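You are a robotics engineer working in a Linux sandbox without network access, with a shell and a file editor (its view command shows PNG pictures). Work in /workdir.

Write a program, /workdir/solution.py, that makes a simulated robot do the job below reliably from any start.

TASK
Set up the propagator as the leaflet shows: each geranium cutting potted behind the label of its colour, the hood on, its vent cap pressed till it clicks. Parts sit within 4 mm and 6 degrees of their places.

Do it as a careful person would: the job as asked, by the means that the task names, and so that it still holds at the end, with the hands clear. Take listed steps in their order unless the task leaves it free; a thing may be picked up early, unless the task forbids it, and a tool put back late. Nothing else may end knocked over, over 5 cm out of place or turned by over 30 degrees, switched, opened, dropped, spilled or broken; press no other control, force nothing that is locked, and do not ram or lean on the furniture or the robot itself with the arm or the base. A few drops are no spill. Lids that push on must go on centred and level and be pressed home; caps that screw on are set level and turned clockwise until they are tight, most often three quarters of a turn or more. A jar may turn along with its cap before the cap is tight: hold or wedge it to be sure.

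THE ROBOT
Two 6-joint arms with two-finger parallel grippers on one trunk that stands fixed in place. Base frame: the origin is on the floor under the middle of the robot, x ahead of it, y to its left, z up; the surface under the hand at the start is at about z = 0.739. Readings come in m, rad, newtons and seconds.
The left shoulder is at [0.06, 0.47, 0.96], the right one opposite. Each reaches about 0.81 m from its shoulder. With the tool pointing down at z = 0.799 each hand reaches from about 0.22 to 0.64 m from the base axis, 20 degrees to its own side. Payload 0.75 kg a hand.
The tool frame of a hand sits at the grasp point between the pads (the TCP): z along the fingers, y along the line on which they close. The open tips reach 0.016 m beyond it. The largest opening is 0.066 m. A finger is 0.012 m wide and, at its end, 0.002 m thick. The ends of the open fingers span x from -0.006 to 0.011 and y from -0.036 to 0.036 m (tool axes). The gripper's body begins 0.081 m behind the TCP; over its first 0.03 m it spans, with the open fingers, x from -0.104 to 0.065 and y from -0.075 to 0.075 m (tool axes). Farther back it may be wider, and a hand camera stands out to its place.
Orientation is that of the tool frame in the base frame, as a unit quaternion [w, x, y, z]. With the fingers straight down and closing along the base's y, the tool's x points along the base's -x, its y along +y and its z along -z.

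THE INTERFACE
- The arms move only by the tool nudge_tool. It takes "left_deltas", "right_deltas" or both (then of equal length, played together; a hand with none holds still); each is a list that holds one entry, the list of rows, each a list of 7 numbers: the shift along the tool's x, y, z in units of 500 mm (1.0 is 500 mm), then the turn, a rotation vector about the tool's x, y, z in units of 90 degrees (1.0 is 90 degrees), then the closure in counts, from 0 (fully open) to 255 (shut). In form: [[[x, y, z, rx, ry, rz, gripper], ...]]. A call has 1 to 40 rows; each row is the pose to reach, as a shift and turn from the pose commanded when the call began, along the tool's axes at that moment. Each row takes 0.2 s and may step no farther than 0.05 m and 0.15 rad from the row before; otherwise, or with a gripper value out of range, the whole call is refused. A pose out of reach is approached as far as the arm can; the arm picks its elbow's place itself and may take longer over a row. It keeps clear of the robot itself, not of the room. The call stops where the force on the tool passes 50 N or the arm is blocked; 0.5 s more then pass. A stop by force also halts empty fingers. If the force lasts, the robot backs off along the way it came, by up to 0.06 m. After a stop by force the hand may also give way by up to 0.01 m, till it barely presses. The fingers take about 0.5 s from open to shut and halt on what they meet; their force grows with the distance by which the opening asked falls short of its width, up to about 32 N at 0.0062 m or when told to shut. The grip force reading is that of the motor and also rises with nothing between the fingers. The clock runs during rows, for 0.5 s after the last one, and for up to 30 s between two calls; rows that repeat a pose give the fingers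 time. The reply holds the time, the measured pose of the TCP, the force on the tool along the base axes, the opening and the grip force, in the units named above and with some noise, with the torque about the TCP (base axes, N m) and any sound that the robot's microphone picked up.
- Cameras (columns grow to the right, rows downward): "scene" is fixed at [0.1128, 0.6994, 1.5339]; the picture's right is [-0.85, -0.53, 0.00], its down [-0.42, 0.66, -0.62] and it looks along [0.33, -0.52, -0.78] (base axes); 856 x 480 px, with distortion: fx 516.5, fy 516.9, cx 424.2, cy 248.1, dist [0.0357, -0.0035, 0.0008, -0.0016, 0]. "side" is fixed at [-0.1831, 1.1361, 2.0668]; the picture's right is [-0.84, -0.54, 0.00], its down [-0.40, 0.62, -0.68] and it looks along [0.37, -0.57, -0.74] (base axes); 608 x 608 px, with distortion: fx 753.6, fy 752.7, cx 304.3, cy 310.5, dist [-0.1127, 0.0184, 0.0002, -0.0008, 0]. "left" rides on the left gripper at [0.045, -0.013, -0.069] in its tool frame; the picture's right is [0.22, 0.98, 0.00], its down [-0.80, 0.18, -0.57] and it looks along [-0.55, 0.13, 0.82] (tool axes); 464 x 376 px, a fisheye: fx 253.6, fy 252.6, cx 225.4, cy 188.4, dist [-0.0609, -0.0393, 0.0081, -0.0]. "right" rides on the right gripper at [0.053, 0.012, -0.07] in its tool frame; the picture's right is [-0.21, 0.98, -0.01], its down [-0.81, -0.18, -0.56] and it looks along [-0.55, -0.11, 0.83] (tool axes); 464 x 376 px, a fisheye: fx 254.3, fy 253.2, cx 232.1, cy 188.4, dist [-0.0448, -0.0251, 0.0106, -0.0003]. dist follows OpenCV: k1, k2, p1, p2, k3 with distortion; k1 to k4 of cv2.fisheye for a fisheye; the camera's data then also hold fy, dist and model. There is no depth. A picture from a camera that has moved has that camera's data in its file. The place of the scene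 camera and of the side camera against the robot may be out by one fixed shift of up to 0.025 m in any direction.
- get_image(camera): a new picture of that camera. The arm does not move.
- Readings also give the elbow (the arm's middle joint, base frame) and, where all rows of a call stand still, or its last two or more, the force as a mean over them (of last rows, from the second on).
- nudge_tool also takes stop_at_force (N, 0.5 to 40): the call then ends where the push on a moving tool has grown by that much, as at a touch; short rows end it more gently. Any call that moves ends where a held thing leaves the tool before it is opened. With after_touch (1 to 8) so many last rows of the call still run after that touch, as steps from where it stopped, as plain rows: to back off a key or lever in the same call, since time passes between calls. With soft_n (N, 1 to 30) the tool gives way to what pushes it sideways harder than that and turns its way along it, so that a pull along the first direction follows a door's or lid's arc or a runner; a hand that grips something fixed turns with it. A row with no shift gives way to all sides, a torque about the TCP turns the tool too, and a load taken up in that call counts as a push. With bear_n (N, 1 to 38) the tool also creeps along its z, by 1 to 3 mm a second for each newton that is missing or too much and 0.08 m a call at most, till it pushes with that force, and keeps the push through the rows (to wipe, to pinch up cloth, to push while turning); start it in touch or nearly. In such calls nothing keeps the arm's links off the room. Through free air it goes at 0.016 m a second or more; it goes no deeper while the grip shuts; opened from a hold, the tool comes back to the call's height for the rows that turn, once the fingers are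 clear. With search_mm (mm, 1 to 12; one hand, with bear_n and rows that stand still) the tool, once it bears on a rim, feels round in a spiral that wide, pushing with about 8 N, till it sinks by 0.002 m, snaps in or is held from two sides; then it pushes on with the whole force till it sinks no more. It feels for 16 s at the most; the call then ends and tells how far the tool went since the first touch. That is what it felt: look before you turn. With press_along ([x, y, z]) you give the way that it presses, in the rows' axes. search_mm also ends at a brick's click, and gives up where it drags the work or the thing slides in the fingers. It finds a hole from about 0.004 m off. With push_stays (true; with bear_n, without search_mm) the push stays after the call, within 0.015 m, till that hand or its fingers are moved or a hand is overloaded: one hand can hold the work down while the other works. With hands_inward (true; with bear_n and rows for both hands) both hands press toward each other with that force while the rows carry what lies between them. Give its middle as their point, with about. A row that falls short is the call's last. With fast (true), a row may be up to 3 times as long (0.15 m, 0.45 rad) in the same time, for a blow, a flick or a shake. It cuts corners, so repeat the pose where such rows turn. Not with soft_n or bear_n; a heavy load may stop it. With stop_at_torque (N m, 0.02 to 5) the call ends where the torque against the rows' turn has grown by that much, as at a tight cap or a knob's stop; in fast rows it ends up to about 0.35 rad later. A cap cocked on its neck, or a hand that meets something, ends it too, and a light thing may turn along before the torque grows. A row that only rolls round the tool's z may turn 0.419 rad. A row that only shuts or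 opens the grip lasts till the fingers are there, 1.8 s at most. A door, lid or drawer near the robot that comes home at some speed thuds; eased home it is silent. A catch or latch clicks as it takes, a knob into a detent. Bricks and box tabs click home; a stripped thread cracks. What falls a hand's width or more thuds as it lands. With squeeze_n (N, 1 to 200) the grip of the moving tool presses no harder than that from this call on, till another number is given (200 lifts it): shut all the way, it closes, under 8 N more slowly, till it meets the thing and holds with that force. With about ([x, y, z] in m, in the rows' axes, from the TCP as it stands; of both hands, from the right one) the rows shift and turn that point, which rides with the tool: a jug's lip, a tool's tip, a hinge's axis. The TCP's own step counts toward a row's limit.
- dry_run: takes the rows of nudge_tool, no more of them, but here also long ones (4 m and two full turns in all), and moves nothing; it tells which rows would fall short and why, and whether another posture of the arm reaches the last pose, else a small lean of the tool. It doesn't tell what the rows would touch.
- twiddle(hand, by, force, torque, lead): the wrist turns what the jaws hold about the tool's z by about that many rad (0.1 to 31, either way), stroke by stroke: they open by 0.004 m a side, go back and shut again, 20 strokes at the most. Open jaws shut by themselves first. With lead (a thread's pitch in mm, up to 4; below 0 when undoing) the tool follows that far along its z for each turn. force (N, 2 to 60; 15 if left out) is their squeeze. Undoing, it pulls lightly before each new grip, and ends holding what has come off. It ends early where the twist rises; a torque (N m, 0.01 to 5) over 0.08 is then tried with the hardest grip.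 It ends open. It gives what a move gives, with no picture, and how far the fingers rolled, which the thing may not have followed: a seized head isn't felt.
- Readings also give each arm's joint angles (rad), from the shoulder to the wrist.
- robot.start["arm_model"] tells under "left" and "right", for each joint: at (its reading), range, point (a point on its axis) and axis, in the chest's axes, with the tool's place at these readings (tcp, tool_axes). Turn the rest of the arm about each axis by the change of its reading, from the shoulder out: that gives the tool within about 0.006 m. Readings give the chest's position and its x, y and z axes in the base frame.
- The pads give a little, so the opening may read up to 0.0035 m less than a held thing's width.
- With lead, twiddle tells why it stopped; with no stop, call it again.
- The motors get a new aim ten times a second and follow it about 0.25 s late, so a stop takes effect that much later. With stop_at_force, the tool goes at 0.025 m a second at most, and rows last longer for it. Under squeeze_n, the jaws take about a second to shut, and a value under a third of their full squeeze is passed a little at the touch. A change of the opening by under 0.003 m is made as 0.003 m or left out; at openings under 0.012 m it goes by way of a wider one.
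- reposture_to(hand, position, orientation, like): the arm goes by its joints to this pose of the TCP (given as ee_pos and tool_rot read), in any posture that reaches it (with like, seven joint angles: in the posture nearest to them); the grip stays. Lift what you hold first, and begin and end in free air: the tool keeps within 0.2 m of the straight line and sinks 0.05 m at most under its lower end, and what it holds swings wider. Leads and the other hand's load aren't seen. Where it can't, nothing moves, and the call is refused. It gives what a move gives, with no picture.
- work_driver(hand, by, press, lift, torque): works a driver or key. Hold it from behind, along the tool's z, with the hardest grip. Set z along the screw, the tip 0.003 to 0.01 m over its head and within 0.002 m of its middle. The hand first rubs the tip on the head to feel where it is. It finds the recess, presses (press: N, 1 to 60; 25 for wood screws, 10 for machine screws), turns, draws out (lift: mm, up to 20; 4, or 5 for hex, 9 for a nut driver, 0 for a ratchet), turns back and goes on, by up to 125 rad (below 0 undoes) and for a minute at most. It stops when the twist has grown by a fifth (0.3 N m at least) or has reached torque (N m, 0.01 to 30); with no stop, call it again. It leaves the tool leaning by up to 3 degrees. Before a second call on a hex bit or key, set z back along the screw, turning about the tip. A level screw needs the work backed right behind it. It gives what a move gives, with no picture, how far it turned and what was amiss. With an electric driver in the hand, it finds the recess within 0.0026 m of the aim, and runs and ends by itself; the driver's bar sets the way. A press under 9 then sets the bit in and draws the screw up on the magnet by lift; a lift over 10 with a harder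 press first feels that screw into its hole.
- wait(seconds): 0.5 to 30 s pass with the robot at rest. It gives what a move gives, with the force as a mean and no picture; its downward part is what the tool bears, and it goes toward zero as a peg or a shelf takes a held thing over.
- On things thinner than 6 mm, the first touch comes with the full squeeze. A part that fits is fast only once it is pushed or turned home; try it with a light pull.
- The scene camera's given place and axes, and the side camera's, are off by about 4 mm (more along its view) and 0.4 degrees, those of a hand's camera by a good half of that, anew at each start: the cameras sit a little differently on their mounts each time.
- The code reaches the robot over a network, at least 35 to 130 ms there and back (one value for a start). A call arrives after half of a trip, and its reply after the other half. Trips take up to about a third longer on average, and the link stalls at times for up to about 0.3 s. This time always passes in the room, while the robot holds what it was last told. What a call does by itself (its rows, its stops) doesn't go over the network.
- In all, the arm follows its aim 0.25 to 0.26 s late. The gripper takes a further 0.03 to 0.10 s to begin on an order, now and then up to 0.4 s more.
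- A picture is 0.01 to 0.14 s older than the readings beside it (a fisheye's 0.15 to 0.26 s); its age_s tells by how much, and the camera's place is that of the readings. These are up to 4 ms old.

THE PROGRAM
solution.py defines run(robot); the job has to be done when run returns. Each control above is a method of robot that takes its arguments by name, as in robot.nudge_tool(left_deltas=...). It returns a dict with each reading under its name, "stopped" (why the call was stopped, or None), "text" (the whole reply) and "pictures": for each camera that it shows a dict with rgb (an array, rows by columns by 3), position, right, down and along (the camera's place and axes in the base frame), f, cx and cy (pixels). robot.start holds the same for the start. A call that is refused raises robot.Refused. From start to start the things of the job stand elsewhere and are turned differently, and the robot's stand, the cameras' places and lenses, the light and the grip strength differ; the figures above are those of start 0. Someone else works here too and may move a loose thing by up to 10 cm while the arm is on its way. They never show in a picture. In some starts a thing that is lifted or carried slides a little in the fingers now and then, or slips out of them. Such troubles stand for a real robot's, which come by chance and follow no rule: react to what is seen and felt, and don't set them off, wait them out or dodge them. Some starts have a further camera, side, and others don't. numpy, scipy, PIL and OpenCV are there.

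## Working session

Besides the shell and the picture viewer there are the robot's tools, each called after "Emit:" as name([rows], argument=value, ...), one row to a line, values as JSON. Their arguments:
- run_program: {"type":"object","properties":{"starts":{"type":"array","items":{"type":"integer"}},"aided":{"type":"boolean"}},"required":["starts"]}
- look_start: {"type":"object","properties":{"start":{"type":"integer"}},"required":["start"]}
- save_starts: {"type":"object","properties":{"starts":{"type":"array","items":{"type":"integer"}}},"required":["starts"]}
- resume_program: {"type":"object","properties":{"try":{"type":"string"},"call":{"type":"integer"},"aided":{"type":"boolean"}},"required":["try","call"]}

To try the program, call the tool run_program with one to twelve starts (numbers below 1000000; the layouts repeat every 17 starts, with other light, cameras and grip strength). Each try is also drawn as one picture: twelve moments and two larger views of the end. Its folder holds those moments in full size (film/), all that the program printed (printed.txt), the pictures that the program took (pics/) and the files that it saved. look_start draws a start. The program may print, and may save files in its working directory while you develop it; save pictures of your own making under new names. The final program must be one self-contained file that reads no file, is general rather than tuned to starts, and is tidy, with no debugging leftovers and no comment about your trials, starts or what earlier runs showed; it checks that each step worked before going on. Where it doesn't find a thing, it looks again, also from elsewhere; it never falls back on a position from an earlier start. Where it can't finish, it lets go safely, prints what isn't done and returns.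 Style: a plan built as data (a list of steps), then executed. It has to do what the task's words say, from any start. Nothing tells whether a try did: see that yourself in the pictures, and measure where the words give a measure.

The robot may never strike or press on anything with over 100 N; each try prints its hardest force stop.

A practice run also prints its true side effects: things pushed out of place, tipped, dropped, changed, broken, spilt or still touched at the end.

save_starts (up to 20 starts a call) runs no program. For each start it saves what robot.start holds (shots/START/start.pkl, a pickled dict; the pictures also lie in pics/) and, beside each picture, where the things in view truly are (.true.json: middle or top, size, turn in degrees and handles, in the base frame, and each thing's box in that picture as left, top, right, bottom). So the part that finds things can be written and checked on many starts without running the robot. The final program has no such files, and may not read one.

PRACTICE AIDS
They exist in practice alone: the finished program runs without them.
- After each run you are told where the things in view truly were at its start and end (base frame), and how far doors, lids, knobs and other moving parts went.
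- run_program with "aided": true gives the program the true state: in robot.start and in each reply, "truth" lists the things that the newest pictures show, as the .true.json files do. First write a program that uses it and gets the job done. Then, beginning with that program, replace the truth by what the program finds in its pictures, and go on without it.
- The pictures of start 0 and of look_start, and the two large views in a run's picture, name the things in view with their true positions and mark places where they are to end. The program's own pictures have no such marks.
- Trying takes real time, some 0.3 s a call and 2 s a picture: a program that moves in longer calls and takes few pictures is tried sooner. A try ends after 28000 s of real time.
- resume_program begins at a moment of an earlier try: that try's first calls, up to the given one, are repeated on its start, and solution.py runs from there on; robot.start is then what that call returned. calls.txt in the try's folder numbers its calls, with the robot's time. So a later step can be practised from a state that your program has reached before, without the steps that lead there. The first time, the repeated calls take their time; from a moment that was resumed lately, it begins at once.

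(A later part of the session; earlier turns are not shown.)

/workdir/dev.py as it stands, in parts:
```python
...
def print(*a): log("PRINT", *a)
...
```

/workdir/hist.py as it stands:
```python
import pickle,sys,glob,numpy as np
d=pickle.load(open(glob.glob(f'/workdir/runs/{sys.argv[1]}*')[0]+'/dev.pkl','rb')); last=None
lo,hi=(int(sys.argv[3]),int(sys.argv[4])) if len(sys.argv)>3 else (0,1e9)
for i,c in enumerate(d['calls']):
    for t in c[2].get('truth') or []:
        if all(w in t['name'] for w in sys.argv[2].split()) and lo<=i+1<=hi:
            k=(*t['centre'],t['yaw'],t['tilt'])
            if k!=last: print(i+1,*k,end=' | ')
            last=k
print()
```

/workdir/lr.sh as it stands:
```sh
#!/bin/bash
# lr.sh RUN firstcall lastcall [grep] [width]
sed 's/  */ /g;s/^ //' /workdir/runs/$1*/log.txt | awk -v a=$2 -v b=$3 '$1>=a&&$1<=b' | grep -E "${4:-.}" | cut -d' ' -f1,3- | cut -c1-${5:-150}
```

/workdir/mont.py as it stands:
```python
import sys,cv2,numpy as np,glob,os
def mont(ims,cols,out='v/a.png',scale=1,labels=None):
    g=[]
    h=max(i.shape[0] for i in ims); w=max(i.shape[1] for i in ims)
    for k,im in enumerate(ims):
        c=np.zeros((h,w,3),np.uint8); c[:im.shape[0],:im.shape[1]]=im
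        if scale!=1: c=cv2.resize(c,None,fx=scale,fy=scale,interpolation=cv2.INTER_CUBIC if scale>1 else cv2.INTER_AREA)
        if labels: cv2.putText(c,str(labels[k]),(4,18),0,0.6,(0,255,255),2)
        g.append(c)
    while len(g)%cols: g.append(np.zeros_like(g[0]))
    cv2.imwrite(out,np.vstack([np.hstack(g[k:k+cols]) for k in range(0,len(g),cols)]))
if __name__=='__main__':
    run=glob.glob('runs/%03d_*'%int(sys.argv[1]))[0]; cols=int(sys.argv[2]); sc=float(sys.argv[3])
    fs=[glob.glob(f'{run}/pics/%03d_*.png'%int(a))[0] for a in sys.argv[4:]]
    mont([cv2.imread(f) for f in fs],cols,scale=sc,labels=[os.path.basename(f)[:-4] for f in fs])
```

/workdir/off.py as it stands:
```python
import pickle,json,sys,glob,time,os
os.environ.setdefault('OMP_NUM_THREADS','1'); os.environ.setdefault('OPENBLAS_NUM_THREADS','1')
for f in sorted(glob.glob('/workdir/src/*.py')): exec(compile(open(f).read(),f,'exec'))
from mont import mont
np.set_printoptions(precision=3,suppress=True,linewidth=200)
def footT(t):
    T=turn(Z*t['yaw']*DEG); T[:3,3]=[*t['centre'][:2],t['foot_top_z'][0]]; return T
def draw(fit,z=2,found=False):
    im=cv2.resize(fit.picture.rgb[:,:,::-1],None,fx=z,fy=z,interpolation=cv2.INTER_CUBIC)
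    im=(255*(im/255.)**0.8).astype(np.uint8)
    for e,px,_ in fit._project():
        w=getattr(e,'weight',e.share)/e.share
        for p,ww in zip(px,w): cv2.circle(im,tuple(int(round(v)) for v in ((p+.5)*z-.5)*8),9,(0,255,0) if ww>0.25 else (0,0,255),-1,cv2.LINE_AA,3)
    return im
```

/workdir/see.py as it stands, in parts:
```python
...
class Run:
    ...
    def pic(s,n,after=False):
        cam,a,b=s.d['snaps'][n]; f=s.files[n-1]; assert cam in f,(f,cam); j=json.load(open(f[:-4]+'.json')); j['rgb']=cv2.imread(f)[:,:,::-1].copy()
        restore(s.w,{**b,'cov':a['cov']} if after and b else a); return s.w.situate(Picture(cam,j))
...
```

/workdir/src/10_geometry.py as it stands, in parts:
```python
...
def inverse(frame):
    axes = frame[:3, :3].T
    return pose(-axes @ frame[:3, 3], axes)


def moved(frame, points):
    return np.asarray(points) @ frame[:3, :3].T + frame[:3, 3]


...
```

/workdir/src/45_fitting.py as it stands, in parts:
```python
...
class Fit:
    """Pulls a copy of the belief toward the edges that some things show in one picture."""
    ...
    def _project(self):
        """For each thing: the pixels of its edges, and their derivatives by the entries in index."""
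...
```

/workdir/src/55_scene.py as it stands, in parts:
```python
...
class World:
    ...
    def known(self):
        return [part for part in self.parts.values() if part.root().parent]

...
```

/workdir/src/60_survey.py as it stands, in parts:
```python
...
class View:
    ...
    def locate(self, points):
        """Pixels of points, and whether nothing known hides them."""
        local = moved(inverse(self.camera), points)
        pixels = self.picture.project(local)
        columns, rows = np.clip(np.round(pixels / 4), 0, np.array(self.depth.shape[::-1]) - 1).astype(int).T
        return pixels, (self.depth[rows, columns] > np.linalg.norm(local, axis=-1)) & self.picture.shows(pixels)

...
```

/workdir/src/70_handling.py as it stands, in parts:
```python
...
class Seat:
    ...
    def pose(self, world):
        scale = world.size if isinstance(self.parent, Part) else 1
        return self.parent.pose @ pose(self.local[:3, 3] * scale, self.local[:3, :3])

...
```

Emit:
run_program(starts=[44,54,59,65,70,32,56,69], aided=true)

```text
start 44: the program ran to its end; ended at 907 s after 510 calls; force stops 0; side effects: none; picture: runs/029_start44/film.png
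truly, at the start (base frame, m): propagator base middle [0.55, 0.129, 0.756], turned -97.0 degrees; pot grid middle [0.407, 0.144, 0.737], turned -92.0 degrees; clay pot middle [0.41, 0.352, 0.759], turned -81.0 degrees; red geranium cutting middle [0.5, -0.144, 0.782], turned -102.0 degrees; red plant label middle [0.589, 0.413, 0.768], turned 92.0 degrees; clay pot middle [0.392, 0.48, 0.759], turned -84.0 degrees; white geranium cutting middle [0.363, -0.103, 0.782], turned -72.0 degrees; white plant label middle [0.578, 0.355, 0.768], turned 101.0 degrees; clay pot middle [0.5, 0.374, 0.759], turned -87.0 degrees; pink geranium cutting middle [0.464, -0.091, 0.782], turned -57.0 degrees; pink plant label middle [0.585, 0.509, 0.768], turned 92.0 degrees; clay pot middle [0.515, 0.463, 0.759], turned -105.0 degrees; purple geranium cutting middle [0.417, -0.165, 0.782], turned -74.0 degrees; purple plant label middle [0.597, 0.468, 0.768], turned 94.0 degrees; clear hood middle [0.688, 0.081, 0.789], turned -96.0 degrees; vent cap middle [0.627, -0.131, 0.742], turned -46.0 degrees
truly, at the end (base frame, m): propagator base middle [0.555, 0.127, 0.756], turned -98.0 degrees; pot grid middle [0.556, 0.128, 0.764], turned -98.0 degrees; clay pot middle [0.562, 0.093, 0.766], turned 46.0 degrees; red geranium cutting middle [0.577, 0.226, 0.794], turned -139.0 degrees; red plant label middle [0.533, 0.229, 0.771], turned -97.0 degrees; clay pot middle [0.571, 0.158, 0.766], turned 43.0 degrees; white geranium cutting middle [0.57, 0.157, 0.794], turned 10.0 degrees; white plant label middle [0.525, 0.164, 0.771], turned 82.0 degrees; clay pot middle [0.58, 0.223, 0.766], turned 25.0 degrees; pink geranium cutting middle [0.56, 0.095, 0.794], turned 8.0 degrees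; pink plant label middle [0.517, 0.099, 0.771], turned -98.0 degrees; clay pot middle [0.553, 0.028, 0.766], turned -95.0 degrees; purple geranium cutting middle [0.555, 0.026, 0.794], turned -112.0 degrees; purple plant label middle [0.506, 0.035, 0.771], turned 82.0 degrees; clear hood middle [0.554, 0.128, 0.828], turned -98.0 degrees; vent cap middle [0.543, 0.041, 0.871], turned -11.0 degrees

start 54: the program ran to its end; ended at 1003 s after 532 calls; force stops 0; side effects: none; picture: runs/029_start54/film.png
truly, at the start (base frame, m): propagator base middle [0.501, 0.128, 0.769], turned -86.0 degrees; pot grid middle [0.356, 0.111, 0.75], turned -91.0 degrees; clay pot middle [0.33, 0.309, 0.772], turned -77.0 degrees; red geranium cutting middle [0.485, -0.154, 0.795], turned -123.0 degrees; red plant label middle [0.605, 0.401, 0.782], turned -133.0 degrees; clay pot middle [0.325, 0.464, 0.772], turned -55.0 degrees; white geranium cutting middle [0.424, -0.177, 0.795], turned -61.0 degrees; white plant label middle [0.535, 0.327, 0.782], turned 51.0 degrees; clay pot middle [0.459, 0.365, 0.772], turned -165.0 degrees; pink geranium cutting middle [0.434, -0.094, 0.795], turned -73.0 degrees; pink plant label middle [0.556, 0.372, 0.782], turned -123.0 degrees; clay pot middle [0.43, 0.452, 0.772], turned -85.0 degrees; purple geranium cutting middle [0.344, -0.085, 0.795], turned -105.0 degrees; purple plant label middle [0.627, 0.437, 0.782], turned 62.0 degrees; clear hood middle [0.652, 0.111, 0.802], turned -86.0 degrees; vent cap middle [0.632, -0.142, 0.755], turned -84.0 degrees
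truly, at the end (base frame, m): propagator base middle [0.499, 0.126, 0.769], turned -87.0 degrees; pot grid middle [0.499, 0.127, 0.778], turned -87.0 degrees; clay pot middle [0.505, 0.226, 0.779], turned -104.0 degrees; red geranium cutting middle [0.505, 0.227, 0.807], turned 179.0 degrees; red plant label middle [0.458, 0.225, 0.784], turned 93.0 degrees; clay pot middle [0.515, 0.028, 0.779], turned 49.0 degrees; white geranium cutting middle [0.512, 0.16, 0.807], turned 140.0 degrees; white plant label middle [0.461, 0.158, 0.784], turned -87.0 degrees; clay pot middle [0.512, 0.095, 0.779], turned -162.0 degrees; pink geranium cutting middle [0.512, 0.097, 0.807], turned 24.0 degrees; pink plant label middle [0.465, 0.092, 0.784], turned 93.0 degrees; clay pot middle [0.509, 0.16, 0.779], turned -140.0 degrees; purple geranium cutting middle [0.518, 0.028, 0.807], turned -67.0 degrees; purple plant label middle [0.468, 0.026, 0.784], turned -87.0 degrees; clear hood middle [0.498, 0.125, 0.841], turned -87.0 degrees; vent cap middle [0.503, 0.038, 0.885], turned -35.0 degrees

start 59: the program ran to its end; ended at 922 s after 518 calls; force stops 0; side effects: none; picture: runs/029_start59/film.png
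truly, at the start (base frame, m): propagator base middle [0.537, 0.151, 0.762], turned -90.0 degrees; pot grid middle [0.384, 0.166, 0.743], turned -97.0 degrees; clay pot middle [0.356, 0.36, 0.765], turned -90.0 degrees; red geranium cutting middle [0.401, -0.03, 0.788], turned -103.0 degrees; red plant label middle [0.613, 0.432, 0.775], turned 109.0 degrees; clay pot middle [0.425, 0.476, 0.765], turned -78.0 degrees; white geranium cutting middle [0.32, -0.027, 0.788], turned -85.0 degrees; white plant label middle [0.581, 0.517, 0.775], turned -67.0 degrees; clay pot middle [0.457, 0.401, 0.765], turned -93.0 degrees; pink geranium cutting middle [0.478, -0.196, 0.788], turned -89.0 degrees; pink plant label middle [0.584, 0.476, 0.775], turned 113.0 degrees; clay pot middle [0.495, 0.511, 0.765], turned -89.0 degrees; purple geranium cutting middle [0.494, -0.058, 0.788], turned -66.0 degrees; purple plant label middle [0.61, 0.377, 0.775], turned -76.0 degrees; clear hood middle [0.68, 0.169, 0.795], turned -89.0 degrees; vent cap middle [0.533, -0.093, 0.748], turned -109.0 degrees
truly, at the end (base frame, m): propagator base middle [0.53, 0.153, 0.762], turned -90.0 degrees; pot grid middle [0.53, 0.152, 0.77], turned -91.0 degrees; clay pot middle [0.542, 0.251, 0.772], turned -118.0 degrees; red geranium cutting middle [0.54, 0.249, 0.8], turned -85.0 degrees; red plant label middle [0.495, 0.251, 0.777], turned 89.0 degrees; clay pot middle [0.542, 0.185, 0.772], turned -91.0 degrees; white geranium cutting middle [0.542, 0.185, 0.8], turned -71.0 degrees; white plant label middle [0.495, 0.185, 0.777], turned -91.0 degrees; clay pot middle [0.541, 0.119, 0.772], turned -95.0 degrees; pink geranium cutting middle [0.541, 0.119, 0.8], turned -64.0 degrees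; pink plant label middle [0.494, 0.12, 0.777], turned 89.0 degrees; clay pot middle [0.541, 0.054, 0.772], turned -178.0 degrees; purple geranium cutting middle [0.543, 0.053, 0.8], turned -36.0 degrees; purple plant label middle [0.493, 0.054, 0.777], turned -90.0 degrees; clear hood middle [0.53, 0.152, 0.834], turned -90.0 degrees; vent cap middle [0.53, 0.065, 0.877], turned -50.0 degrees

start 65: the program ran to its end; ended at 1036 s after 556 calls; force stops 0; side effects: none; picture: runs/029_start65/film.png
truly, at the start (base frame, m): propagator base middle [0.539, 0.075, 0.765], turned -95.0 degrees; pot grid middle [0.385, 0.098, 0.746], turned -97.0 degrees; clay pot middle [0.366, 0.317, 0.767], turned -80.0 degrees; red geranium cutting middle [0.498, -0.181, 0.791], turned -86.0 degrees; red plant label middle [0.621, 0.424, 0.777], turned -121.0 degrees; clay pot middle [0.422, 0.485, 0.767], turned -57.0 degrees; white geranium cutting middle [0.329, -0.115, 0.791], turned -112.0 degrees; white plant label middle [0.608, 0.366, 0.777], turned 74.0 degrees; clay pot middle [0.495, 0.292, 0.767], turned -91.0 degrees; pink geranium cutting middle [0.449, -0.115, 0.791], turned -119.0 degrees; pink plant label middle [0.559, 0.303, 0.777], turned -95.0 degrees; clay pot middle [0.517, 0.365, 0.767], turned -97.0 degrees; purple geranium cutting middle [0.379, -0.169, 0.791], turned -97.0 degrees; purple plant label middle [0.595, 0.338, 0.777], turned 77.0 degrees; clear hood middle [0.708, 0.061, 0.798], turned -100.0 degrees; vent cap middle [0.556, -0.212, 0.751], turned -136.0 degrees
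truly, at the end (base frame, m): propagator base middle [0.534, 0.07, 0.765], turned -96.0 degrees; pot grid middle [0.534, 0.07, 0.773], turned -96.0 degrees; clay pot middle [0.557, 0.168, 0.775], turned 81.0 degrees; red geranium cutting middle [0.555, 0.166, 0.803], turned -80.0 degrees; red plant label middle [0.509, 0.173, 0.78], turned 83.0 degrees; clay pot middle [0.55, 0.102, 0.775], turned 73.0 degrees; white geranium cutting middle [0.551, 0.102, 0.803], turned -143.0 degrees; white plant label middle [0.502, 0.107, 0.78], turned -96.0 degrees; clay pot middle [0.542, 0.036, 0.775], turned -65.0 degrees; pink geranium cutting middle [0.543, 0.033, 0.803], turned 166.0 degrees; pink plant label middle [0.494, 0.041, 0.78], turned -96.0 degrees; clay pot middle [0.535, -0.031, 0.775], turned -58.0 degrees; purple geranium cutting middle [0.538, -0.032, 0.803], turned -66.0 degrees; purple plant label middle [0.487, -0.025, 0.78], turned 84.0 degrees; clear hood middle [0.535, 0.07, 0.837], turned -96.0 degrees; vent cap middle [0.526, -0.017, 0.881], turned -96.0 degrees

start 70: the program ran to its end; ended at 1034 s after 576 calls; force stops 0; side effects: none; picture: runs/029_start70/film.png
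truly, at the start (base frame, m): propagator base middle [0.464, 0.041, 0.754], turned -107.0 degrees; pot grid middle [0.318, 0.101, 0.736], turned 88.0 degrees; clay pot middle [0.323, 0.297, 0.756], turned -73.0 degrees; red geranium cutting middle [0.358, -0.245, 0.779], turned -78.0 degrees; red plant label middle [0.52, 0.389, 0.767], turned 125.0 degrees; clay pot middle [0.33, 0.394, 0.756], turned -100.0 degrees; white geranium cutting middle [0.407, -0.302, 0.779], turned -90.0 degrees; white plant label middle [0.532, 0.357, 0.767], turned 115.0 degrees; clay pot middle [0.439, 0.252, 0.756], turned -93.0 degrees; pink geranium cutting middle [0.45, -0.211, 0.779], turned -113.0 degrees; pink plant label middle [0.574, 0.324, 0.767], turned 101.0 degrees; clay pot middle [0.414, 0.328, 0.756], turned -80.0 degrees; purple geranium cutting middle [0.327, -0.085, 0.779], turned -99.0 degrees; purple plant label middle [0.586, 0.269, 0.767], turned 113.0 degrees; clear hood middle [0.616, 0.019, 0.786], turned -101.0 degrees; vent cap middle [0.536, -0.202, 0.741], turned -103.0 degrees
truly, at the end (base frame, m): propagator base middle [0.46, 0.031, 0.754], turned -108.0 degrees; pot grid middle [0.459, 0.031, 0.762], turned -108.0 degrees; clay pot middle [0.48, 0.057, 0.764], turned 81.0 degrees; red geranium cutting middle [0.501, 0.116, 0.79], turned 14.0 degrees; red plant label middle [0.455, 0.132, 0.769], turned -108.0 degrees; clay pot middle [0.441, -0.063, 0.764], turned -85.0 degrees; white geranium cutting middle [0.479, 0.06, 0.79], turned -119.0 degrees; white plant label middle [0.436, 0.071, 0.769], turned 72.0 degrees; clay pot middle [0.499, 0.118, 0.764], turned 70.0 degrees; pink geranium cutting middle [0.459, -0.002, 0.79], turned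 -71.0 degrees; pink plant label middle [0.416, 0.011, 0.769], turned 72.0 degrees; clay pot middle [0.46, -0.003, 0.764], turned 98.0 degrees; purple geranium cutting middle [0.441, -0.064, 0.79], turned -93.0 degrees; purple plant label middle [0.396, -0.049, 0.769], turned 72.0 degrees; clear hood middle [0.459, 0.03, 0.823], turned -108.0 degrees; vent cap middle [0.433, -0.05, 0.865], turned -92.0 degrees

start 32: the program ran to its end; ended at 1030 s after 568 calls; force stops 0; side effects: none; picture: runs/029_start32/film.png
truly, at the start (base frame, m): propagator base middle [0.488, 0.087, 0.768], turned 95.0 degrees; pot grid middle [0.334, 0.103, 0.749], turned -89.0 degrees; clay pot middle [0.316, 0.305, 0.771], turned -75.0 degrees; red geranium cutting middle [0.384, -0.209, 0.794], turned -177.0 degrees; red plant label middle [0.549, 0.495, 0.781], turned -72.0 degrees; clay pot middle [0.354, 0.438, 0.771], turned -89.0 degrees; white geranium cutting middle [0.543, -0.199, 0.794], turned -89.0 degrees; white plant label middle [0.576, 0.412, 0.781], turned 106.0 degrees; clay pot middle [0.443, 0.357, 0.771], turned -86.0 degrees; pink geranium cutting middle [0.372, -0.084, 0.794], turned 138.0 degrees; pink plant label middle [0.604, 0.363, 0.781], turned -73.0 degrees; clay pot middle [0.483, 0.458, 0.771], turned -89.0 degrees; purple geranium cutting middle [0.485, -0.109, 0.794], turned -101.0 degrees; purple plant label middle [0.596, 0.437, 0.781], turned 112.0 degrees; clear hood middle [0.652, 0.129, 0.801], turned -85.0 degrees; vent cap middle [0.651, -0.135, 0.754], turned -95.0 degrees
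truly, at the end (base frame, m): propagator base middle [0.487, 0.089, 0.768], turned 95.0 degrees; pot grid middle [0.486, 0.09, 0.776], turned -85.0 degrees; clay pot middle [0.502, 0.057, 0.778], turned -130.0 degrees; red geranium cutting middle [0.488, 0.192, 0.806], turned -155.0 degrees; red plant label middle [0.443, 0.184, 0.783], turned 95.0 degrees; clay pot middle [0.49, 0.188, 0.778], turned -144.0 degrees; white geranium cutting middle [0.494, 0.123, 0.806], turned -34.0 degrees; white plant label middle [0.449, 0.119, 0.783], turned 95.0 degrees; clay pot middle [0.496, 0.123, 0.778], turned -109.0 degrees; pink geranium cutting middle [0.502, 0.055, 0.806], turned 138.0 degrees; pink plant label middle [0.453, 0.054, 0.783], turned -85.0 degrees; clay pot middle [0.506, -0.008, 0.778], turned -84.0 degrees; purple geranium cutting middle [0.507, -0.01, 0.806], turned -120.0 degrees; purple plant label middle [0.459, -0.012, 0.783], turned 95.0 degrees; clear hood middle [0.487, 0.088, 0.84], turned -85.0 degrees; vent cap middle [0.494, 0.001, 0.883], turned -74.0 degrees

start 56: the program ran to its end; ended at 899 s after 498 calls; force stops 0; side effects: none; picture: runs/029_start56/film.png
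truly, at the start (base frame, m): propagator base middle [0.487, 0.284, 0.768], turned -88.0 degrees; pot grid middle [0.322, 0.308, 0.75], turned -88.0 degrees; clay pot middle [0.279, 0.504, 0.771], turned -72.0 degrees; red geranium cutting middle [0.509, 0.084, 0.794], turned -85.0 degrees; red plant label middle [0.643, 0.616, 0.78], turned -86.0 degrees; clay pot middle [0.261, 0.619, 0.771], turned -59.0 degrees; white geranium cutting middle [0.295, 0.108, 0.794], turned -36.0 degrees; white plant label middle [0.637, 0.559, 0.78], turned -94.0 degrees; clay pot middle [0.438, 0.483, 0.771], turned -105.0 degrees; pink geranium cutting middle [0.333, -0.028, 0.794], turned -130.0 degrees; pink plant label middle [0.637, 0.521, 0.78], turned -81.0 degrees; clay pot middle [0.372, 0.581, 0.771], turned -121.0 degrees; purple geranium cutting middle [0.502, 0.006, 0.794], turned -120.0 degrees; purple plant label middle [0.643, 0.697, 0.78], turned -81.0 degrees; clear hood middle [0.641, 0.293, 0.801], turned -77.0 degrees; vent cap middle [0.58, 0.117, 0.755], turned 37.0 degrees
truly, at the end (base frame, m): propagator base middle [0.486, 0.286, 0.768], turned -89.0 degrees; pot grid middle [0.486, 0.287, 0.776], turned -89.0 degrees; clay pot middle [0.499, 0.19, 0.778], turned -174.0 degrees; red geranium cutting middle [0.495, 0.383, 0.805], turned -96.0 degrees; red plant label middle [0.449, 0.383, 0.783], turned 91.0 degrees; clay pot middle [0.498, 0.32, 0.778], turned -74.0 degrees; white geranium cutting middle [0.496, 0.32, 0.805], turned -47.0 degrees; white plant label middle [0.45, 0.319, 0.783], turned -89.0 degrees; clay pot middle [0.498, 0.255, 0.778], turned 1.0 degrees; pink geranium cutting middle [0.5, 0.255, 0.805], turned -146.0 degrees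; pink plant label middle [0.451, 0.254, 0.783], turned 91.0 degrees; clay pot middle [0.497, 0.383, 0.778], turned 165.0 degrees; purple geranium cutting middle [0.501, 0.192, 0.805], turned -35.0 degrees; purple plant label middle [0.452, 0.19, 0.783], turned -89.0 degrees; clear hood middle [0.485, 0.288, 0.839], turned -89.0 degrees; vent cap middle [0.486, 0.202, 0.881], turned -21.0 degrees

start 69: the program ran to its end; ended at 988 s after 531 calls; force stops 0; side effects: none; picture: runs/029_start69/film.png
truly, at the start (base frame, m): propagator base middle [0.487, 0.141, 0.773], turned -90.0 degrees; pot grid middle [0.352, 0.152, 0.753], turned -92.0 degrees; clay pot middle [0.358, 0.352, 0.775], turned -127.0 degrees; red geranium cutting middle [0.442, -0.067, 0.8], turned -118.0 degrees; red plant label middle [0.563, 0.482, 0.785], turned 73.0 degrees; clay pot middle [0.292, 0.507, 0.775], turned -98.0 degrees; white geranium cutting middle [0.356, -0.171, 0.8], turned -126.0 degrees; white plant label middle [0.532, 0.39, 0.785], turned 93.0 degrees; clay pot middle [0.456, 0.342, 0.775], turned -71.0 degrees; pink geranium cutting middle [0.362, -0.034, 0.8], turned -134.0 degrees; pink plant label middle [0.564, 0.428, 0.785], turned 82.0 degrees; clay pot middle [0.396, 0.481, 0.775], turned -118.0 degrees; purple geranium cutting middle [0.472, -0.187, 0.8], turned -43.0 degrees; purple plant label middle [0.531, 0.343, 0.785], turned 88.0 degrees; clear hood middle [0.65, 0.07, 0.807], turned -83.0 degrees; vent cap middle [0.601, -0.119, 0.758], turned -98.0 degrees
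truly, at the end (base frame, m): propagator base middle [0.48, 0.142, 0.773], turned -91.0 degrees; pot grid middle [0.48, 0.141, 0.781], turned -91.0 degrees; clay pot middle [0.493, 0.175, 0.783], turned -140.0 degrees; red geranium cutting middle [0.492, 0.246, 0.812], turned -135.0 degrees; red plant label middle [0.445, 0.244, 0.788], turned -91.0 degrees; clay pot middle [0.491, 0.04, 0.783], turned 50.0 degrees; white geranium cutting middle [0.492, 0.173, 0.812], turned 17.0 degrees; white plant label middle [0.444, 0.176, 0.788], turned -91.0 degrees; clay pot middle [0.494, 0.243, 0.783], turned -73.0 degrees; pink geranium cutting middle [0.493, 0.109, 0.812], turned -139.0 degrees; pink plant label middle [0.443, 0.108, 0.788], turned 89.0 degrees; clay pot middle [0.492, 0.107, 0.783], turned -136.0 degrees; purple geranium cutting middle [0.493, 0.039, 0.812], turned -71.0 degrees; purple plant label middle [0.441, 0.039, 0.788], turned 89.0 degrees; clear hood middle [0.479, 0.143, 0.847], turned -91.0 degrees; vent cap middle [0.478, 0.053, 0.891], turned -38.0 degrees
```

```bash
cd /workdir && python sm.py 029
```

```text
## 029_start32 152:relay-recu | 199:relay-whcu | 418:ins-pila | 471:SEAT hood False [0.1 2.3 3.1] 3 | 494:ins-ho | 553:heard: snap | 568:The propagator is set up.
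## 029_start44 155:relay-recu | 355:ins-rela | 403:relay-ca | 499:heard: snap | 510:The propagator is set up.
## 029_start54 153:relay-recu | 200:relay-whcu | 425:relay-ca | 521:heard: snap | 532:The propagator is set up.
## 029_start56 308:ins-whla | 353:ins-pila | 397:relay-ca | 488:heard: snap | 498:The propagator is set up.
## 029_start59 200:relay-picu | 397:relay-ca | 452:ins-ho | 504:heard: snap | 518:The propagator is set up.
## 029_start65 115:moved white pot | 151:moved red pot | 175:relay-recu | 326:ins-whlax3 | 541:heard: snap | 556:The propagator is set up.
## 029_start69 140:moved red pot | 187:relay-whcu | 410:relay-ca | 464:ins-ho | 518:heard: snap | 531:The propagator is set up.
## 029_start70 159:relay-recu | 302:ins-whlax6 | 363:seat white label: the white label doesn't go into its place | 513:ins-ho | 564:heard: snap | 576:The propagator is set up.
```

```bash
cd /workdir; cp -r src src_029; sh lr.sh 029_start70 280 375 "look.*label|INSERT|ROUTE|shut|SLIDE|look.*base" 120 | head -50; python hist.py 029_start70 "white plant label" | cut -c1-1500
```

```text
280 look#74 l white label n1 0.64 err[5.7 2.7 0.2] yaw3 tilt 0/0
283 look#75 l white label n1 0.84 err[4.3 3.8 0.4] yaw2 tilt 0/0
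285 look#76 l white label n1 0.83 err[3.7 3.9 0.7] yaw1 tilt 0/0
288 shut gap 1.7
290 look#77 l white label n1 1.00 err[4.2 4. 0.4] yaw1 tilt 1/0
293 look#78 l base n5 0.70 base:0.2 err[3.4 3.4 0.7] yaw-0 tilt 0/0
293 look#78 l white label n1 0.58 err[4.6 3.5 5. ] yaw-0 tilt 1/0
293 SLIDE white label [-1 1 -5] tilt 0 left 4
295 look#79 l base n4 0.59 base:0.0 err[3.7 3.2 0.6] yaw-0 tilt 0/0
295 look#79 l white label n1 0.65 err[5.2 4.1 4.3] yaw0 tilt 10/11
295 SLIDE white label [-2 0 -4] tilt 11 left 4
297 look#80 l base n4 0.58 base:0.0 err[3.8 3.1 0.5] yaw-0 tilt 0/0
297 look#80 l white label n1 0.75 err[5. 4.5 4.7] yaw0 tilt 10/11
297 SLIDE white label [-1 -1 -4] tilt 11 left 4
302 INSERT white label False [ 2.4 4.2 28.8]
304 look#81 l base n4 0.89 err[3.8 2.5 0.6] yaw-0 tilt 0/0
304 look#81 l white label n1 0.54 err[4.8 4. 3.6] yaw0 tilt 1/1
306 look#82 l base n4 0.93 err[4.1 2.5 0.5] yaw-0 tilt 0/0
306 look#82 l white label n1 0.93 err[4.4 4.7 4. ] yaw1 tilt 11/11
308 look#83 l base n4 0.90 err[4.4 2.3 0.5] yaw-0 tilt 0/0
308 look#83 l white label n1 0.89 err[4.7 4.6 3.4] yaw1 tilt 11/11
310 look#84 l base n4 0.93 err[4.4 2.1 0.5] yaw-0 tilt 0/0
310 look#84 l white label n1 0.67 err[5.1 4.2 3.3] yaw1 tilt 10/10
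315 INSERT white label False [ 1.5 4.3 28.8]
317 look#85 l base n5 0.94 err[3.7 3.2 0.5] yaw-0 tilt 0/0
317 look#85 l white label n1 0.59 err[4.9 3.8 3.8] yaw1 tilt 0/1
319 look#86 l base n4 0.87 err[4. 3.4 0.5] yaw-0 tilt 0/0
319 look#86 l white label n1 0.62 err[5.5 4.5 6.2] yaw1 tilt 9/9
319 SLIDE white label [-2 -1 -5] tilt 9 left 6
321 look#87 l base n4 0.94 err[4.2 3.2 0.5] yaw-0 tilt 0/0
321 look#87 l white label n1 0.78 err[5.2 4.5 6.8] yaw1 tilt 10/10
321 SLIDE white label [-2 -1 -6] tilt 10 left 6
323 look#88 l base n4 0.88 err[4.1 3.1 0.5] yaw-0 tilt 0/0
323 look#88 l white label n1 0.73 err[6.1 4.1 7.1] yaw2 tilt 10/10
323 SLIDE white label [-2 0 -6] tilt 10 left 7
329 INSERT white label False [ 3.1 5.6 30.6]
331 look#89 l base n5 0.96 err[4.3 2.8 0.5] yaw-0 tilt 0/0
331 look#89 l white label n1 0.62 err[5. 4.5 6.4] yaw1 tilt 2/1
331 SLIDE white label [-1 0 -6] tilt 1 left 6
333 look#90 l base n4 0.94 err[4.8 2.7 0.4] yaw-0 tilt 0/0
333 look#90 l white label n1 0.73 err[5.1 5.7 5.1] yaw2 tilt 10/11
333 SLIDE white label [-2 -2 -5] tilt 11 left 5
335 look#91 l base n4 0.91 err[4.9 2.5 0.4] yaw-0 tilt 0/0
335 look#91 l white label n1 0.72 err[5.4 4.9 5.9] yaw1 tilt 10/11
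335 SLIDE white label [-2 -1 -5] tilt 11 left 6
337 look#92 l base n4 0.97 err[4.8 2.4 0.3] yaw-0 tilt 0/0
337 look#92 l white label n1 0.67 err[5.9 5.6 5.7] yaw2 tilt 10/11
337 SLIDE white label [-2 -2 -5] tilt 11 left 6
342 INSERT white label False [ 4.8 4. 29.8]
344 look#93 l base n5 0.92 err[5.2 2.6 0.3] yaw-0 tilt 0/0
1 0.532 0.357 0.767 115.0 0 | 288 0.53 0.356 0.767 115.0 0 | 289 0.525 0.354 0.805 115.0 0 | 291 0.527 0.353 0.909 115.0 0 | 292 0.439 0.079 0.83 73.0 0 | 294 0.439 0.085 0.796 73.0 11 | 296 0.44 0.083 0.798 73.0 11 | 298 0.44 0.083 0.793 72.0 11 | 299 0.441 0.082 0.793 73.0 11 | 300 0.441 0.083 0.793 73.0 11 | 301 0.44 0.079 0.795 73.0 1 | 302 0.441 0.077 0.795 73.0 2 | 303 0.437 0.081 0.826 73.0 1 | 305 0.444 0.082 0.8 72.0 11 | 307 0.444 0.082 0.799 72.0 11 | 309 0.442 0.082 0.797 72.0 10 | 311 0.443 0.082 0.796 71.0 10 | 312 0.444 0.081 0.796 71.0 10 | 313 0.446 0.082 0.796 72.0 10 | 314 0.444 0.078 0.795 72.0 1 | 315 0.444 0.077 0.795 72.0 0 | 316 0.441 0.079 0.828 72.0 1 | 318 0.441 0.081 0.798 72.0 9 | 320 0.443 0.083 0.796 72.0 10 | 322 0.442 0.083 0.796 71.0 10 | 323 0.441 0.083 0.796 71.0 10 | 324 0.444 0.082 0.796 72.0 11 | 325 0.445 0.081 0.796 72.0 10 | 326 0.447 0.082 0.796 72.0 11 | 327 0.444 0.077 0.795 72.0 1 | 329 0.445 0.076 0.795 72.0 0 | 330 0.441 0.081 0.828 72.0 1 | 332 0.444 0.08 0.798 71.0 11 | 333 0.444 0.079 0.798 71.0 11 | 334 0.444 0.08 0.796 72.0 11 | 336 0.441 0.081 0.796 71.0 11 | 338 0.441 0.081 0.793 71.0 11 | 339 0.442 0.08 0.793 71.0 11 | 341 0.441 0.075 0.794 72.0 2 | 342 0.442 0.073 0.795 72.0 3 | 343 0.441 0.076 0.824 71.0 1 | 345 0.443 0.079 0.799 71.0 12 | 347 0.442 0.079 0.797 71.0 12 | 349 0.442 0.079 0.793 71.0 12 | 350 0.443 0.078 0.793 71.0 12 | 352 0.442 0.074 0.794 72.0 2 | 353 0.443 0.072 0.794 72.0 3 |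 354 0.44 0.075 0.828 71.
```

```bash
cd /workdir && cat > crop.py <<'E'
# crop.py RUN x0 y0 w h zoom cols pics[r]
from see import *
r=Run(sys.argv[1]); x,y,W,H,z,cols=map(int,sys.argv[2:8]); ims=[]
for a in sys.argv[8:]:
    raw=a.endswith('r'); p=r.pic(int(a.rstrip('r')),True); f=Fit(r.w,p,[] if raw else r.w.known())
    for e,px,_ in f._project(): fo,c=e.locate(px,2); e.weight=e.share*(c>0)*(np.linalg.norm(fo-px,axis=1)<1.2)
    ims.append(draw(f,z)[y*z:(y+H)*z,x*z:(x+W)*z].copy())
mont(ims,cols,labels=sys.argv[8:])
E
python crop.py 029_start70 170 40 130 150 3 4 77 78 80 88 77r 78r 80r 88r
```

```text
(no output)
```

View /workdir/v/a.png

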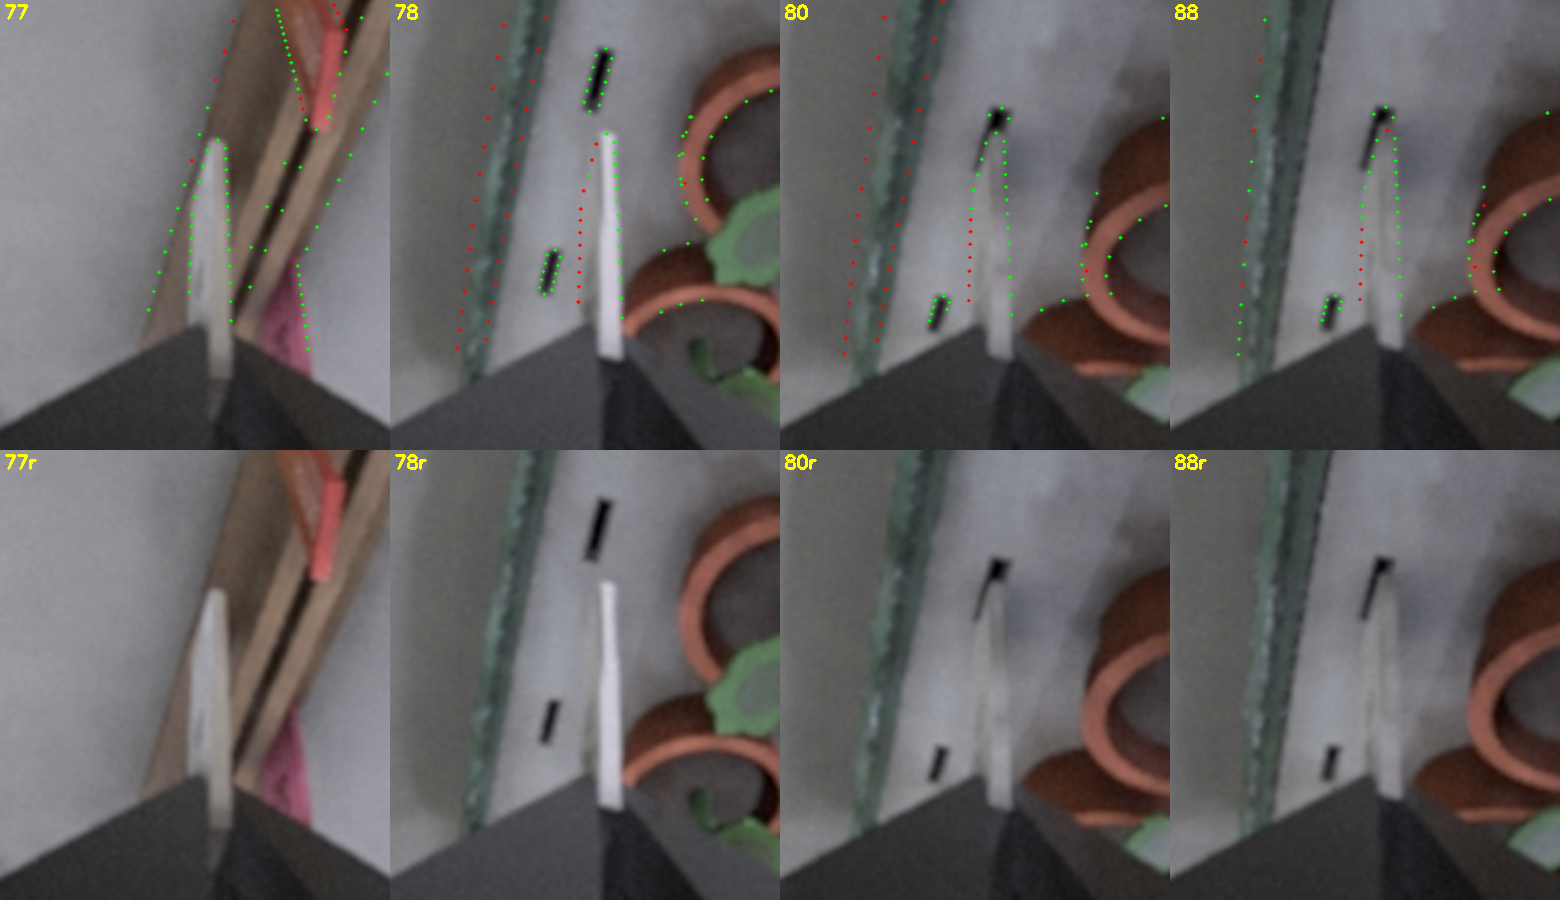

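```bash
cd /workdir && cat > t30.py <<'E'
# in-hand motion of the held thing between calls in free air (truth vs. readings)
import sys,glob,pickle,numpy as np
from off import *
np.set_printoptions(precision=0,suppress=True,linewidth=200)
for d in sorted(sum((glob.glob(f'runs/{a}*') for a in sys.argv[1:]),[])):
    try: D=pickle.load(open(f'{d}/dev.pkl','rb'))
    except Exception: continue
    prev={}; o=[]
    for k,(n,kw,r) in enumerate(D['calls'],1):
        if n!='nudge_tool' or not r.get('truth'): continue
        s='left' if 'left_deltas' in kw else 'right'
        if r[s+'_finger_force']<3 or kw[s+'_deltas'][0][-1][6]<255: prev[s]=None; continue
        w,x,y,z=r[s+'_tool_rot']; T=pose(r[s+'_ee_pos'],Rotation.from_quat([x,y,z,w]).as_matrix())
        t=min(r['truth'],key=lambda t:np.linalg.norm(t['centre']-T[:3,3]+[0,0,.02])); rel=moved(inverse(T),np.array(t['centre']))
        p=prev.get(s)
        if p and p[0]==t['name'] and np.linalg.norm(T[:3,3]-p[3])>.03 and np.linalg.norm(rel-p[1])>.0025 and np.linalg.norm(rel)<.07: o.append('%d %s %s t%s>%s'%(k,t['name'][-5:],T[:3,:3]@(rel-p[1])*1000,p[2],t.get('tilt')))
        prev[s]=(t['name'],rel,t.get('tilt'),T[:3,3])
    print(d[5:],' | '.join(o))
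E
python t30.py 029 019 017 | sed 's/  */ /g;s/\. / /g;s/\.]/]/g' | cut -c1-260
```

```text
017_start18 67 y pot [-0 6 -1] t0>1 | 68 y pot [-1 3 -2] t1>0 | 91 y pot [ 5 3 -1] t0>0 | 159 tting [3 3 4] t0>0 | 160 tting [1 3 3] t0>0 | 185 tting [-8 2 2] t1>2 | 186 tting [-6 0 1] t2>2 | 253 tting [-2 7 1] t0>2 | 277 label [ 3 3 -2] t1>1 | 279 label [-3 0
017_start19 44 grid [ 1 -13 4] t0>1 | 45 grid [ 5 -8 2] t1>1 | 68 y pot [ 1 -10 7] t0>1 | 91 y pot [-1 -8 5] t0>1 | 115 y pot [-1 -5 0] t1>0 | 138 y pot [-2 -7 2] t0>1 | 139 y pot [-2 -1 2] t1>0 | 165 tting [-5 -3 4] t0>1 | 166 tting [ 0 -4 0] t1>1 | 190 tting
017_start20 225 tting [-0 3 -2] t3>4 | 274 tting [-2 -1 6] t0>1 | 296 tting [ 3 -1 -3] t1>1 | 320 label [ 1 -0 -3] t1>0 | 430 t cap [ 1 1 -3] t1>1 | 456 hood [-14 -5 7] t1>24 | 459 hood [-1 3 2] t22>24 | 479 hood [ 5 2 -3] t19>9
017_start24 67 y pot [-4 1 2] t0>0 | 90 y pot [-3 2 -1] t0>0 | 114 y pot [-2 4 1] t0>1 | 173 tting [-2 -3 3] t0>0 | 197 tting [-3 -3 2] t1>0 | 243 tting [ 8 8 -1] t1>1 | 270 label [ 2 -1 2] t0>10 | 297 label [-3 -0 0] t1>1 | 298 label [-4 1 -2] t1>0 | 300 labe
017_start25 44 grid [ 1 -2 -1] t0>1 | 67 y pot [-5 -1 7] t1>0 | 89 y pot [-3 1 -2] t0>0 | 111 y pot [-3 1 1] t0>0 | 204 tting [ 0 0 -3] t0>1 | 250 tting [ 4 2 -3] t1>1 | 274 label [-2 1 2] t0>0 | 276 label [ 4 -1 2] t0>10 | 304 label [-2 -1 -5] t0>1 | 305 labe
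017_start27 67 y pot [-1 5 -3] t0>0 | 90 y pot [ 1 3 -4] t0>0
017_start30 68 y pot [-4 -3 3] t1>1 | 90 y pot [-5 -1 2] t0>2 | 123 y pot [-0 -3 0] t0>0 | 125 y pot [-6 0 -1] t0>1 | 147 y pot [-1 -2 2] t0>0 | 171 tting [ 3 1 -2] t4>3 | 216 tting [-1 2 1] t3>3 | 260 tting [ 3 1 -6] t2>3 | 284 tting [ 0 -1 7] t0>1 | 308 labe
017_start31 44 grid [3 2 2] t0>0 | 67 y pot [ 4 -10 4] t0>1 | 90 y pot [ 4 -12 6] t1>1 | 112 y pot [ 0 -7 2] t1>0 | 134 y pot [-1 -5 3] t0>1 | 135 y pot [-2 -1 3] t1>1 | 159 tting [-5 4 0] t1>1 | 181 tting [ 3 4 -2] t2>2 | 217 tting [-9 0 -2] t1>0 | 241 tting 
017_start33 180 tting [-0 2 5] t1>0 | 277 label [2 2 0] t1>0
019_start20 100 y pot [-1 1 -3] t0>0 | 221 tting [ 1 4 -1] t1>3 | 268 tting [-3 -1 4] t0>1 | 293 tting [ 2 -1 2] t1>1 | 294 tting [ 1 -0 -5] t1>1 | 319 label [-0 -1 -4] t1>1
019_start23 66 grid [-3 1 -0] t1>1 | 186 tting [-1 2 -4] t0>1 | 234 tting [ 1 2 -3] t0>1 | 257 tting [ 1 3 -3] t4>6 | 337 label [ 0 -2 2] t0>0
019_start26 46 grid [-5 -2 0] t0>0 | 68 y pot [-2 3 -1] t0>0 | 69 y pot [ 6 8 -2] t0>0 | 91 y pot [-1 2 -1] t0>0 | 92 y pot [-3 5 -3] t0>0 | 115 y pot [ 1 3 -2] t0>0 | 116 y pot [5 4 1] t0>1 | 175 tting [ 5 15 9] t0>2 | 176 tting [-3 2 1] t2>1 | 224 tting [ 4 
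019_start27 87 y pot [ 1 4 -2] t0>0 | 122 y pot [3 5 1] t0>2 | 123 y pot [ 3 3 -2] t2>2 | 147 y pot [ 0 3 -3] t0>1 | 182 y pot [-1 2 -2] t1>0 | 207 tting [ 2 -3 1] t0>4 | 230 tting [-2 -3 0] t1>2 | 253 tting [4 1 2] t0>1 | 276 tting [4 1 3] t0>0 | 301 tting [ 
019_start28 133 y pot [-2 1 1] t1>0 | 156 y pot [-2 2 0] t0>0 | 314 tting [ 2 2 -1] t2>1
019_start30 67 y pot [-1 -2 -1] t0>0 | 69 y pot [-3 -3 -1] t0>0 | 70 y pot [ 1 -4 5] t0>1 | 94 y pot [-4 0 2] t0>1 | 129 y pot [-2 -4 2] t0>0 | 130 y pot [-5 3 -2] t0>0 | 178 tting [ 2 -3 -1] t0>0 | 179 tting [-2 3 1] t0>1 | 225 tting [ 2 -2 0] t3>3 | 226 ttin
019_start31 44 grid [3 2 2] t0>0 | 68 y pot [2 1 1] t1>1 | 69 y pot [ 6 -8 2] t1>0 | 91 y pot [ 3 -1 1] t1>1 | 92 y pot [ 1 -11 5] t1>1 | 116 y pot [-1 -6 1] t0>1 | 139 y pot [-1 -5 4] t0>1 | 165 tting [-4 3 0] t0>0 | 188 tting [-1 3 -1] t1>1 | 212 tting [-9 -
019_start33 188 tting [1 1 5] t1>2 | 236 tting [3 1 2] t1>2 | 327 label [3 3 1] t0>0 | 401 t cap [2 1 3] t0>1
029_start32 70 y pot [-1 -3 1] t0>0 | 71 y pot [-2 0 -4] t0>0 | 94 y pot [-2 -2 -0] t0>0 | 95 y pot [ 2 -3 2] t0>0 | 167 tting [-1 0 -3] t2>1 | 214 tting [-0 2 -2] t2>2 | 314 label [ 3 -0 1] t0>10 | 341 label [-3 -3 -4] t1>5 | 408 label [3 0 1] t0>10 | 421 lab
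029_start44 72 y pot [ 0 4 -2] t0>0 | 95 y pot [ 1 3 -3] t0>0 | 120 y pot [ 0 2 -3] t0>0 | 144 y pot [ 1 2 -1] t0>1 | 170 tting [ 4 -2 -0] t1>0 | 216 tting [5 0 2] t0>0 | 239 tting [4 1 3] t1>1 | 264 tting [ 2 -2 -3] t0>0 | 317 label [ 0 4 -1] t0>1 | 386 label
029_start54 215 tting [ 1 4 -2] t1>3 | 262 tting [-2 -1 5] t1>1 | 286 tting [ 1 -2 1] t1>1 | 287 tting [ 2 -0 -4] t1>1 | 343 label [ 1 -2 -3] t0>28 | 440 t cap [-1 1 -4] t1>0
029_start56 74 y pot [2 2 1] t0>1 | 127 y pot [-1 6 1] t0>1 | 153 y pot [-0 1 4] t1>0 | 175 tting [-2 -1 0] t0>0 | 198 tting [-2 -2 -0] t1>1 | 221 tting [-3 -1 0] t0>0 | 244 tting [4 0 1] t3>4 | 267 label [-1 5 0] t0>1 | 296 label [-1 3 1] t0>0 | 343 label [-1
029_start59 45 grid [-2 -2 -1] t1>1 | 69 y pot [-1 -2 -1] t0>0 | 71 y pot [ 2 -4 -2] t0>0 | 72 y pot [-1 -0 8] t0>0 | 95 y pot [-1 -4 1] t0>0 | 96 y pot [-2 3 0] t0>0 | 118 y pot [-0 -5 0] t0>1 | 119 y pot [-1 4 1] t1>0 | 141 y pot [-2 -3 -1] t0>1 | 142 y pot 
029_start65 44 grid [3 1 0] t0>0 | 70 y pot [-1 -7 8] t0>1 | 92 y pot [ 2 -2 1] t0>1 | 93 y pot [-1 -6 5] t1>1 | 128 y pot [ 1 -4 7] t0>1 | 164 y pot [-1 -6 4] t2>6 | 190 tting [-2 2 0] t0>1 | 213 tting [-2 3 -2] t0>3 | 237 tting [-13 -10 -1] t0>50 | 238 tting
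029_start69 71 y pot [-0 4 -1] t0>14 | 72 y pot [-0 3 -2] t14>0 | 95 y pot [ 0 2 -1] t0>0 | 96 y pot [3 2 1] t0>0 | 178 tting [-3 -0 3] t0>1 | 203 tting [-10 3 0] t1>18 | 204 tting [-4 -1 1] t18>2 | 247 tting [-0 -0 -4] t0>0 | 250 tting [-3 -1 -1] t0>2 | 273 t
029_start70 45 grid [ -0 -13 6] t1>17 | 46 grid [ 4 -8 4] t17>0 | 71 y pot [3 0 0] t0>0 | 73 y pot [ 3 -1 1] t0>0 | 74 y pot [ 1 -11 6] t0>0 | 98 y pot [ -2 -11 1] t0>16 | 99 y pot [-7 -1 -0] t16>0 | 123 y pot [ -2 -10 5] t0>5 | 124 y pot [-3 0 1] t5>1 | 148 y
```

```bash
cd /workdir && cat src/40_world.py
```

```text
# ---------------------------------------------------------------- what the robot believes

class Belief:
    """One Gaussian over all that is uncertain: calibration, table height, kit size and every pose."""

    def __init__(self):
        self.mean = np.zeros(0)
        self.cov = np.zeros((0, 0))

    def add(self, spread, mean=0.0):
        index = len(self.mean) + np.arange(len(spread))
        self.mean = np.pad(self.mean, (0, len(spread)))
        self.cov = np.pad(self.cov, (0, len(spread)))
        self.reset(index, spread, mean)
        return index

    def reset(self, index, spread, mean=0.0):
        self.mean[index] = mean
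        self.cov[index, :] = self.cov[:, index] = 0
        self.loosen(index, np.diag(spread))

    def loosen(self, index, root):
        self.cov[np.ix_(index, index)] += root @ root.T

    def root(self, index):
        """A matrix that turns independent unit deviations into deviations of these entries."""
        block = self.cov[np.ix_(index, index)]
        size = np.sqrt(np.abs(np.diag(block))) + 1e-9
        values, vectors = np.linalg.eigh(block / size / size[:, None])
        return size[:, None] * vectors * np.sqrt(np.maximum(values, 0))


def spread(shift, tilt):
    """Standard deviations of a pose from mm and degrees (one number each, or one an axis)."""
    return np.r_[np.ones(3) * shift * MM, np.ones(3) * tilt * DEG]


class Frame:
    """A pose that depends on some entries (index) of the belief."""

    def __init__(self, belief, index, at):
        self.belief, self.index, self.at = belief, index, at

    @property
    def pose(self):
        return self.at(self.belief.mean)


def slopes(function, state, index):
    """A function's value and its derivatives by some entries of the state."""
    value, changes = function(state), []
    for entry in index:
        nudged = state.copy()
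        nudged[entry] += 1e-6
        changes.append((function(nudged) - value) / 1e-6)
    return value, np.array(changes)


class Thing:
    """A shape that rides on a parent: the table, another thing or a hand."""

    def __init__(self, world, name, shape, scaled=True):
        self.world, self.belief = world, world.belief
        self.name, self.shape, self.scaled = name, shape, scaled
        self.own = self.belief.add(np.zeros(6))
        self.parent = None
        self.local = np.eye(4)

    def put(self, parent, local, uncertainty):
        """Place the thing on a parent. On another thing, local is given for a kit of the nominal size."""
        self.parent, self.local = parent, local
        self.belief.reset(self.own, uncertainty)

    @property
    def index(self):
        return np.unique(np.r_[self.parent.index, self.own, self.world.size_index])

    def at(self, state):
        local = self.local.copy()
        if isinstance(self.parent, Thing):
            local[:3, 3] *= state[self.world.size_index]
        return self.parent.at(state) @ local @ twist(state[self.own])

    def model_at(self, state):
        """From the shape's mm to the base frame."""
        model = self.at(state)
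        model[:3, :3] *= MM * (state[self.world.size_index] if self.scaled else 1)
        return model

    @property
    def pose(self):
        return self.at(self.belief.mean)

    @property
    def model(self):
        return self.model_at(self.belief.mean)

    @property
    def middle(self):
        return moved(self.model, self.shape.middle)
```

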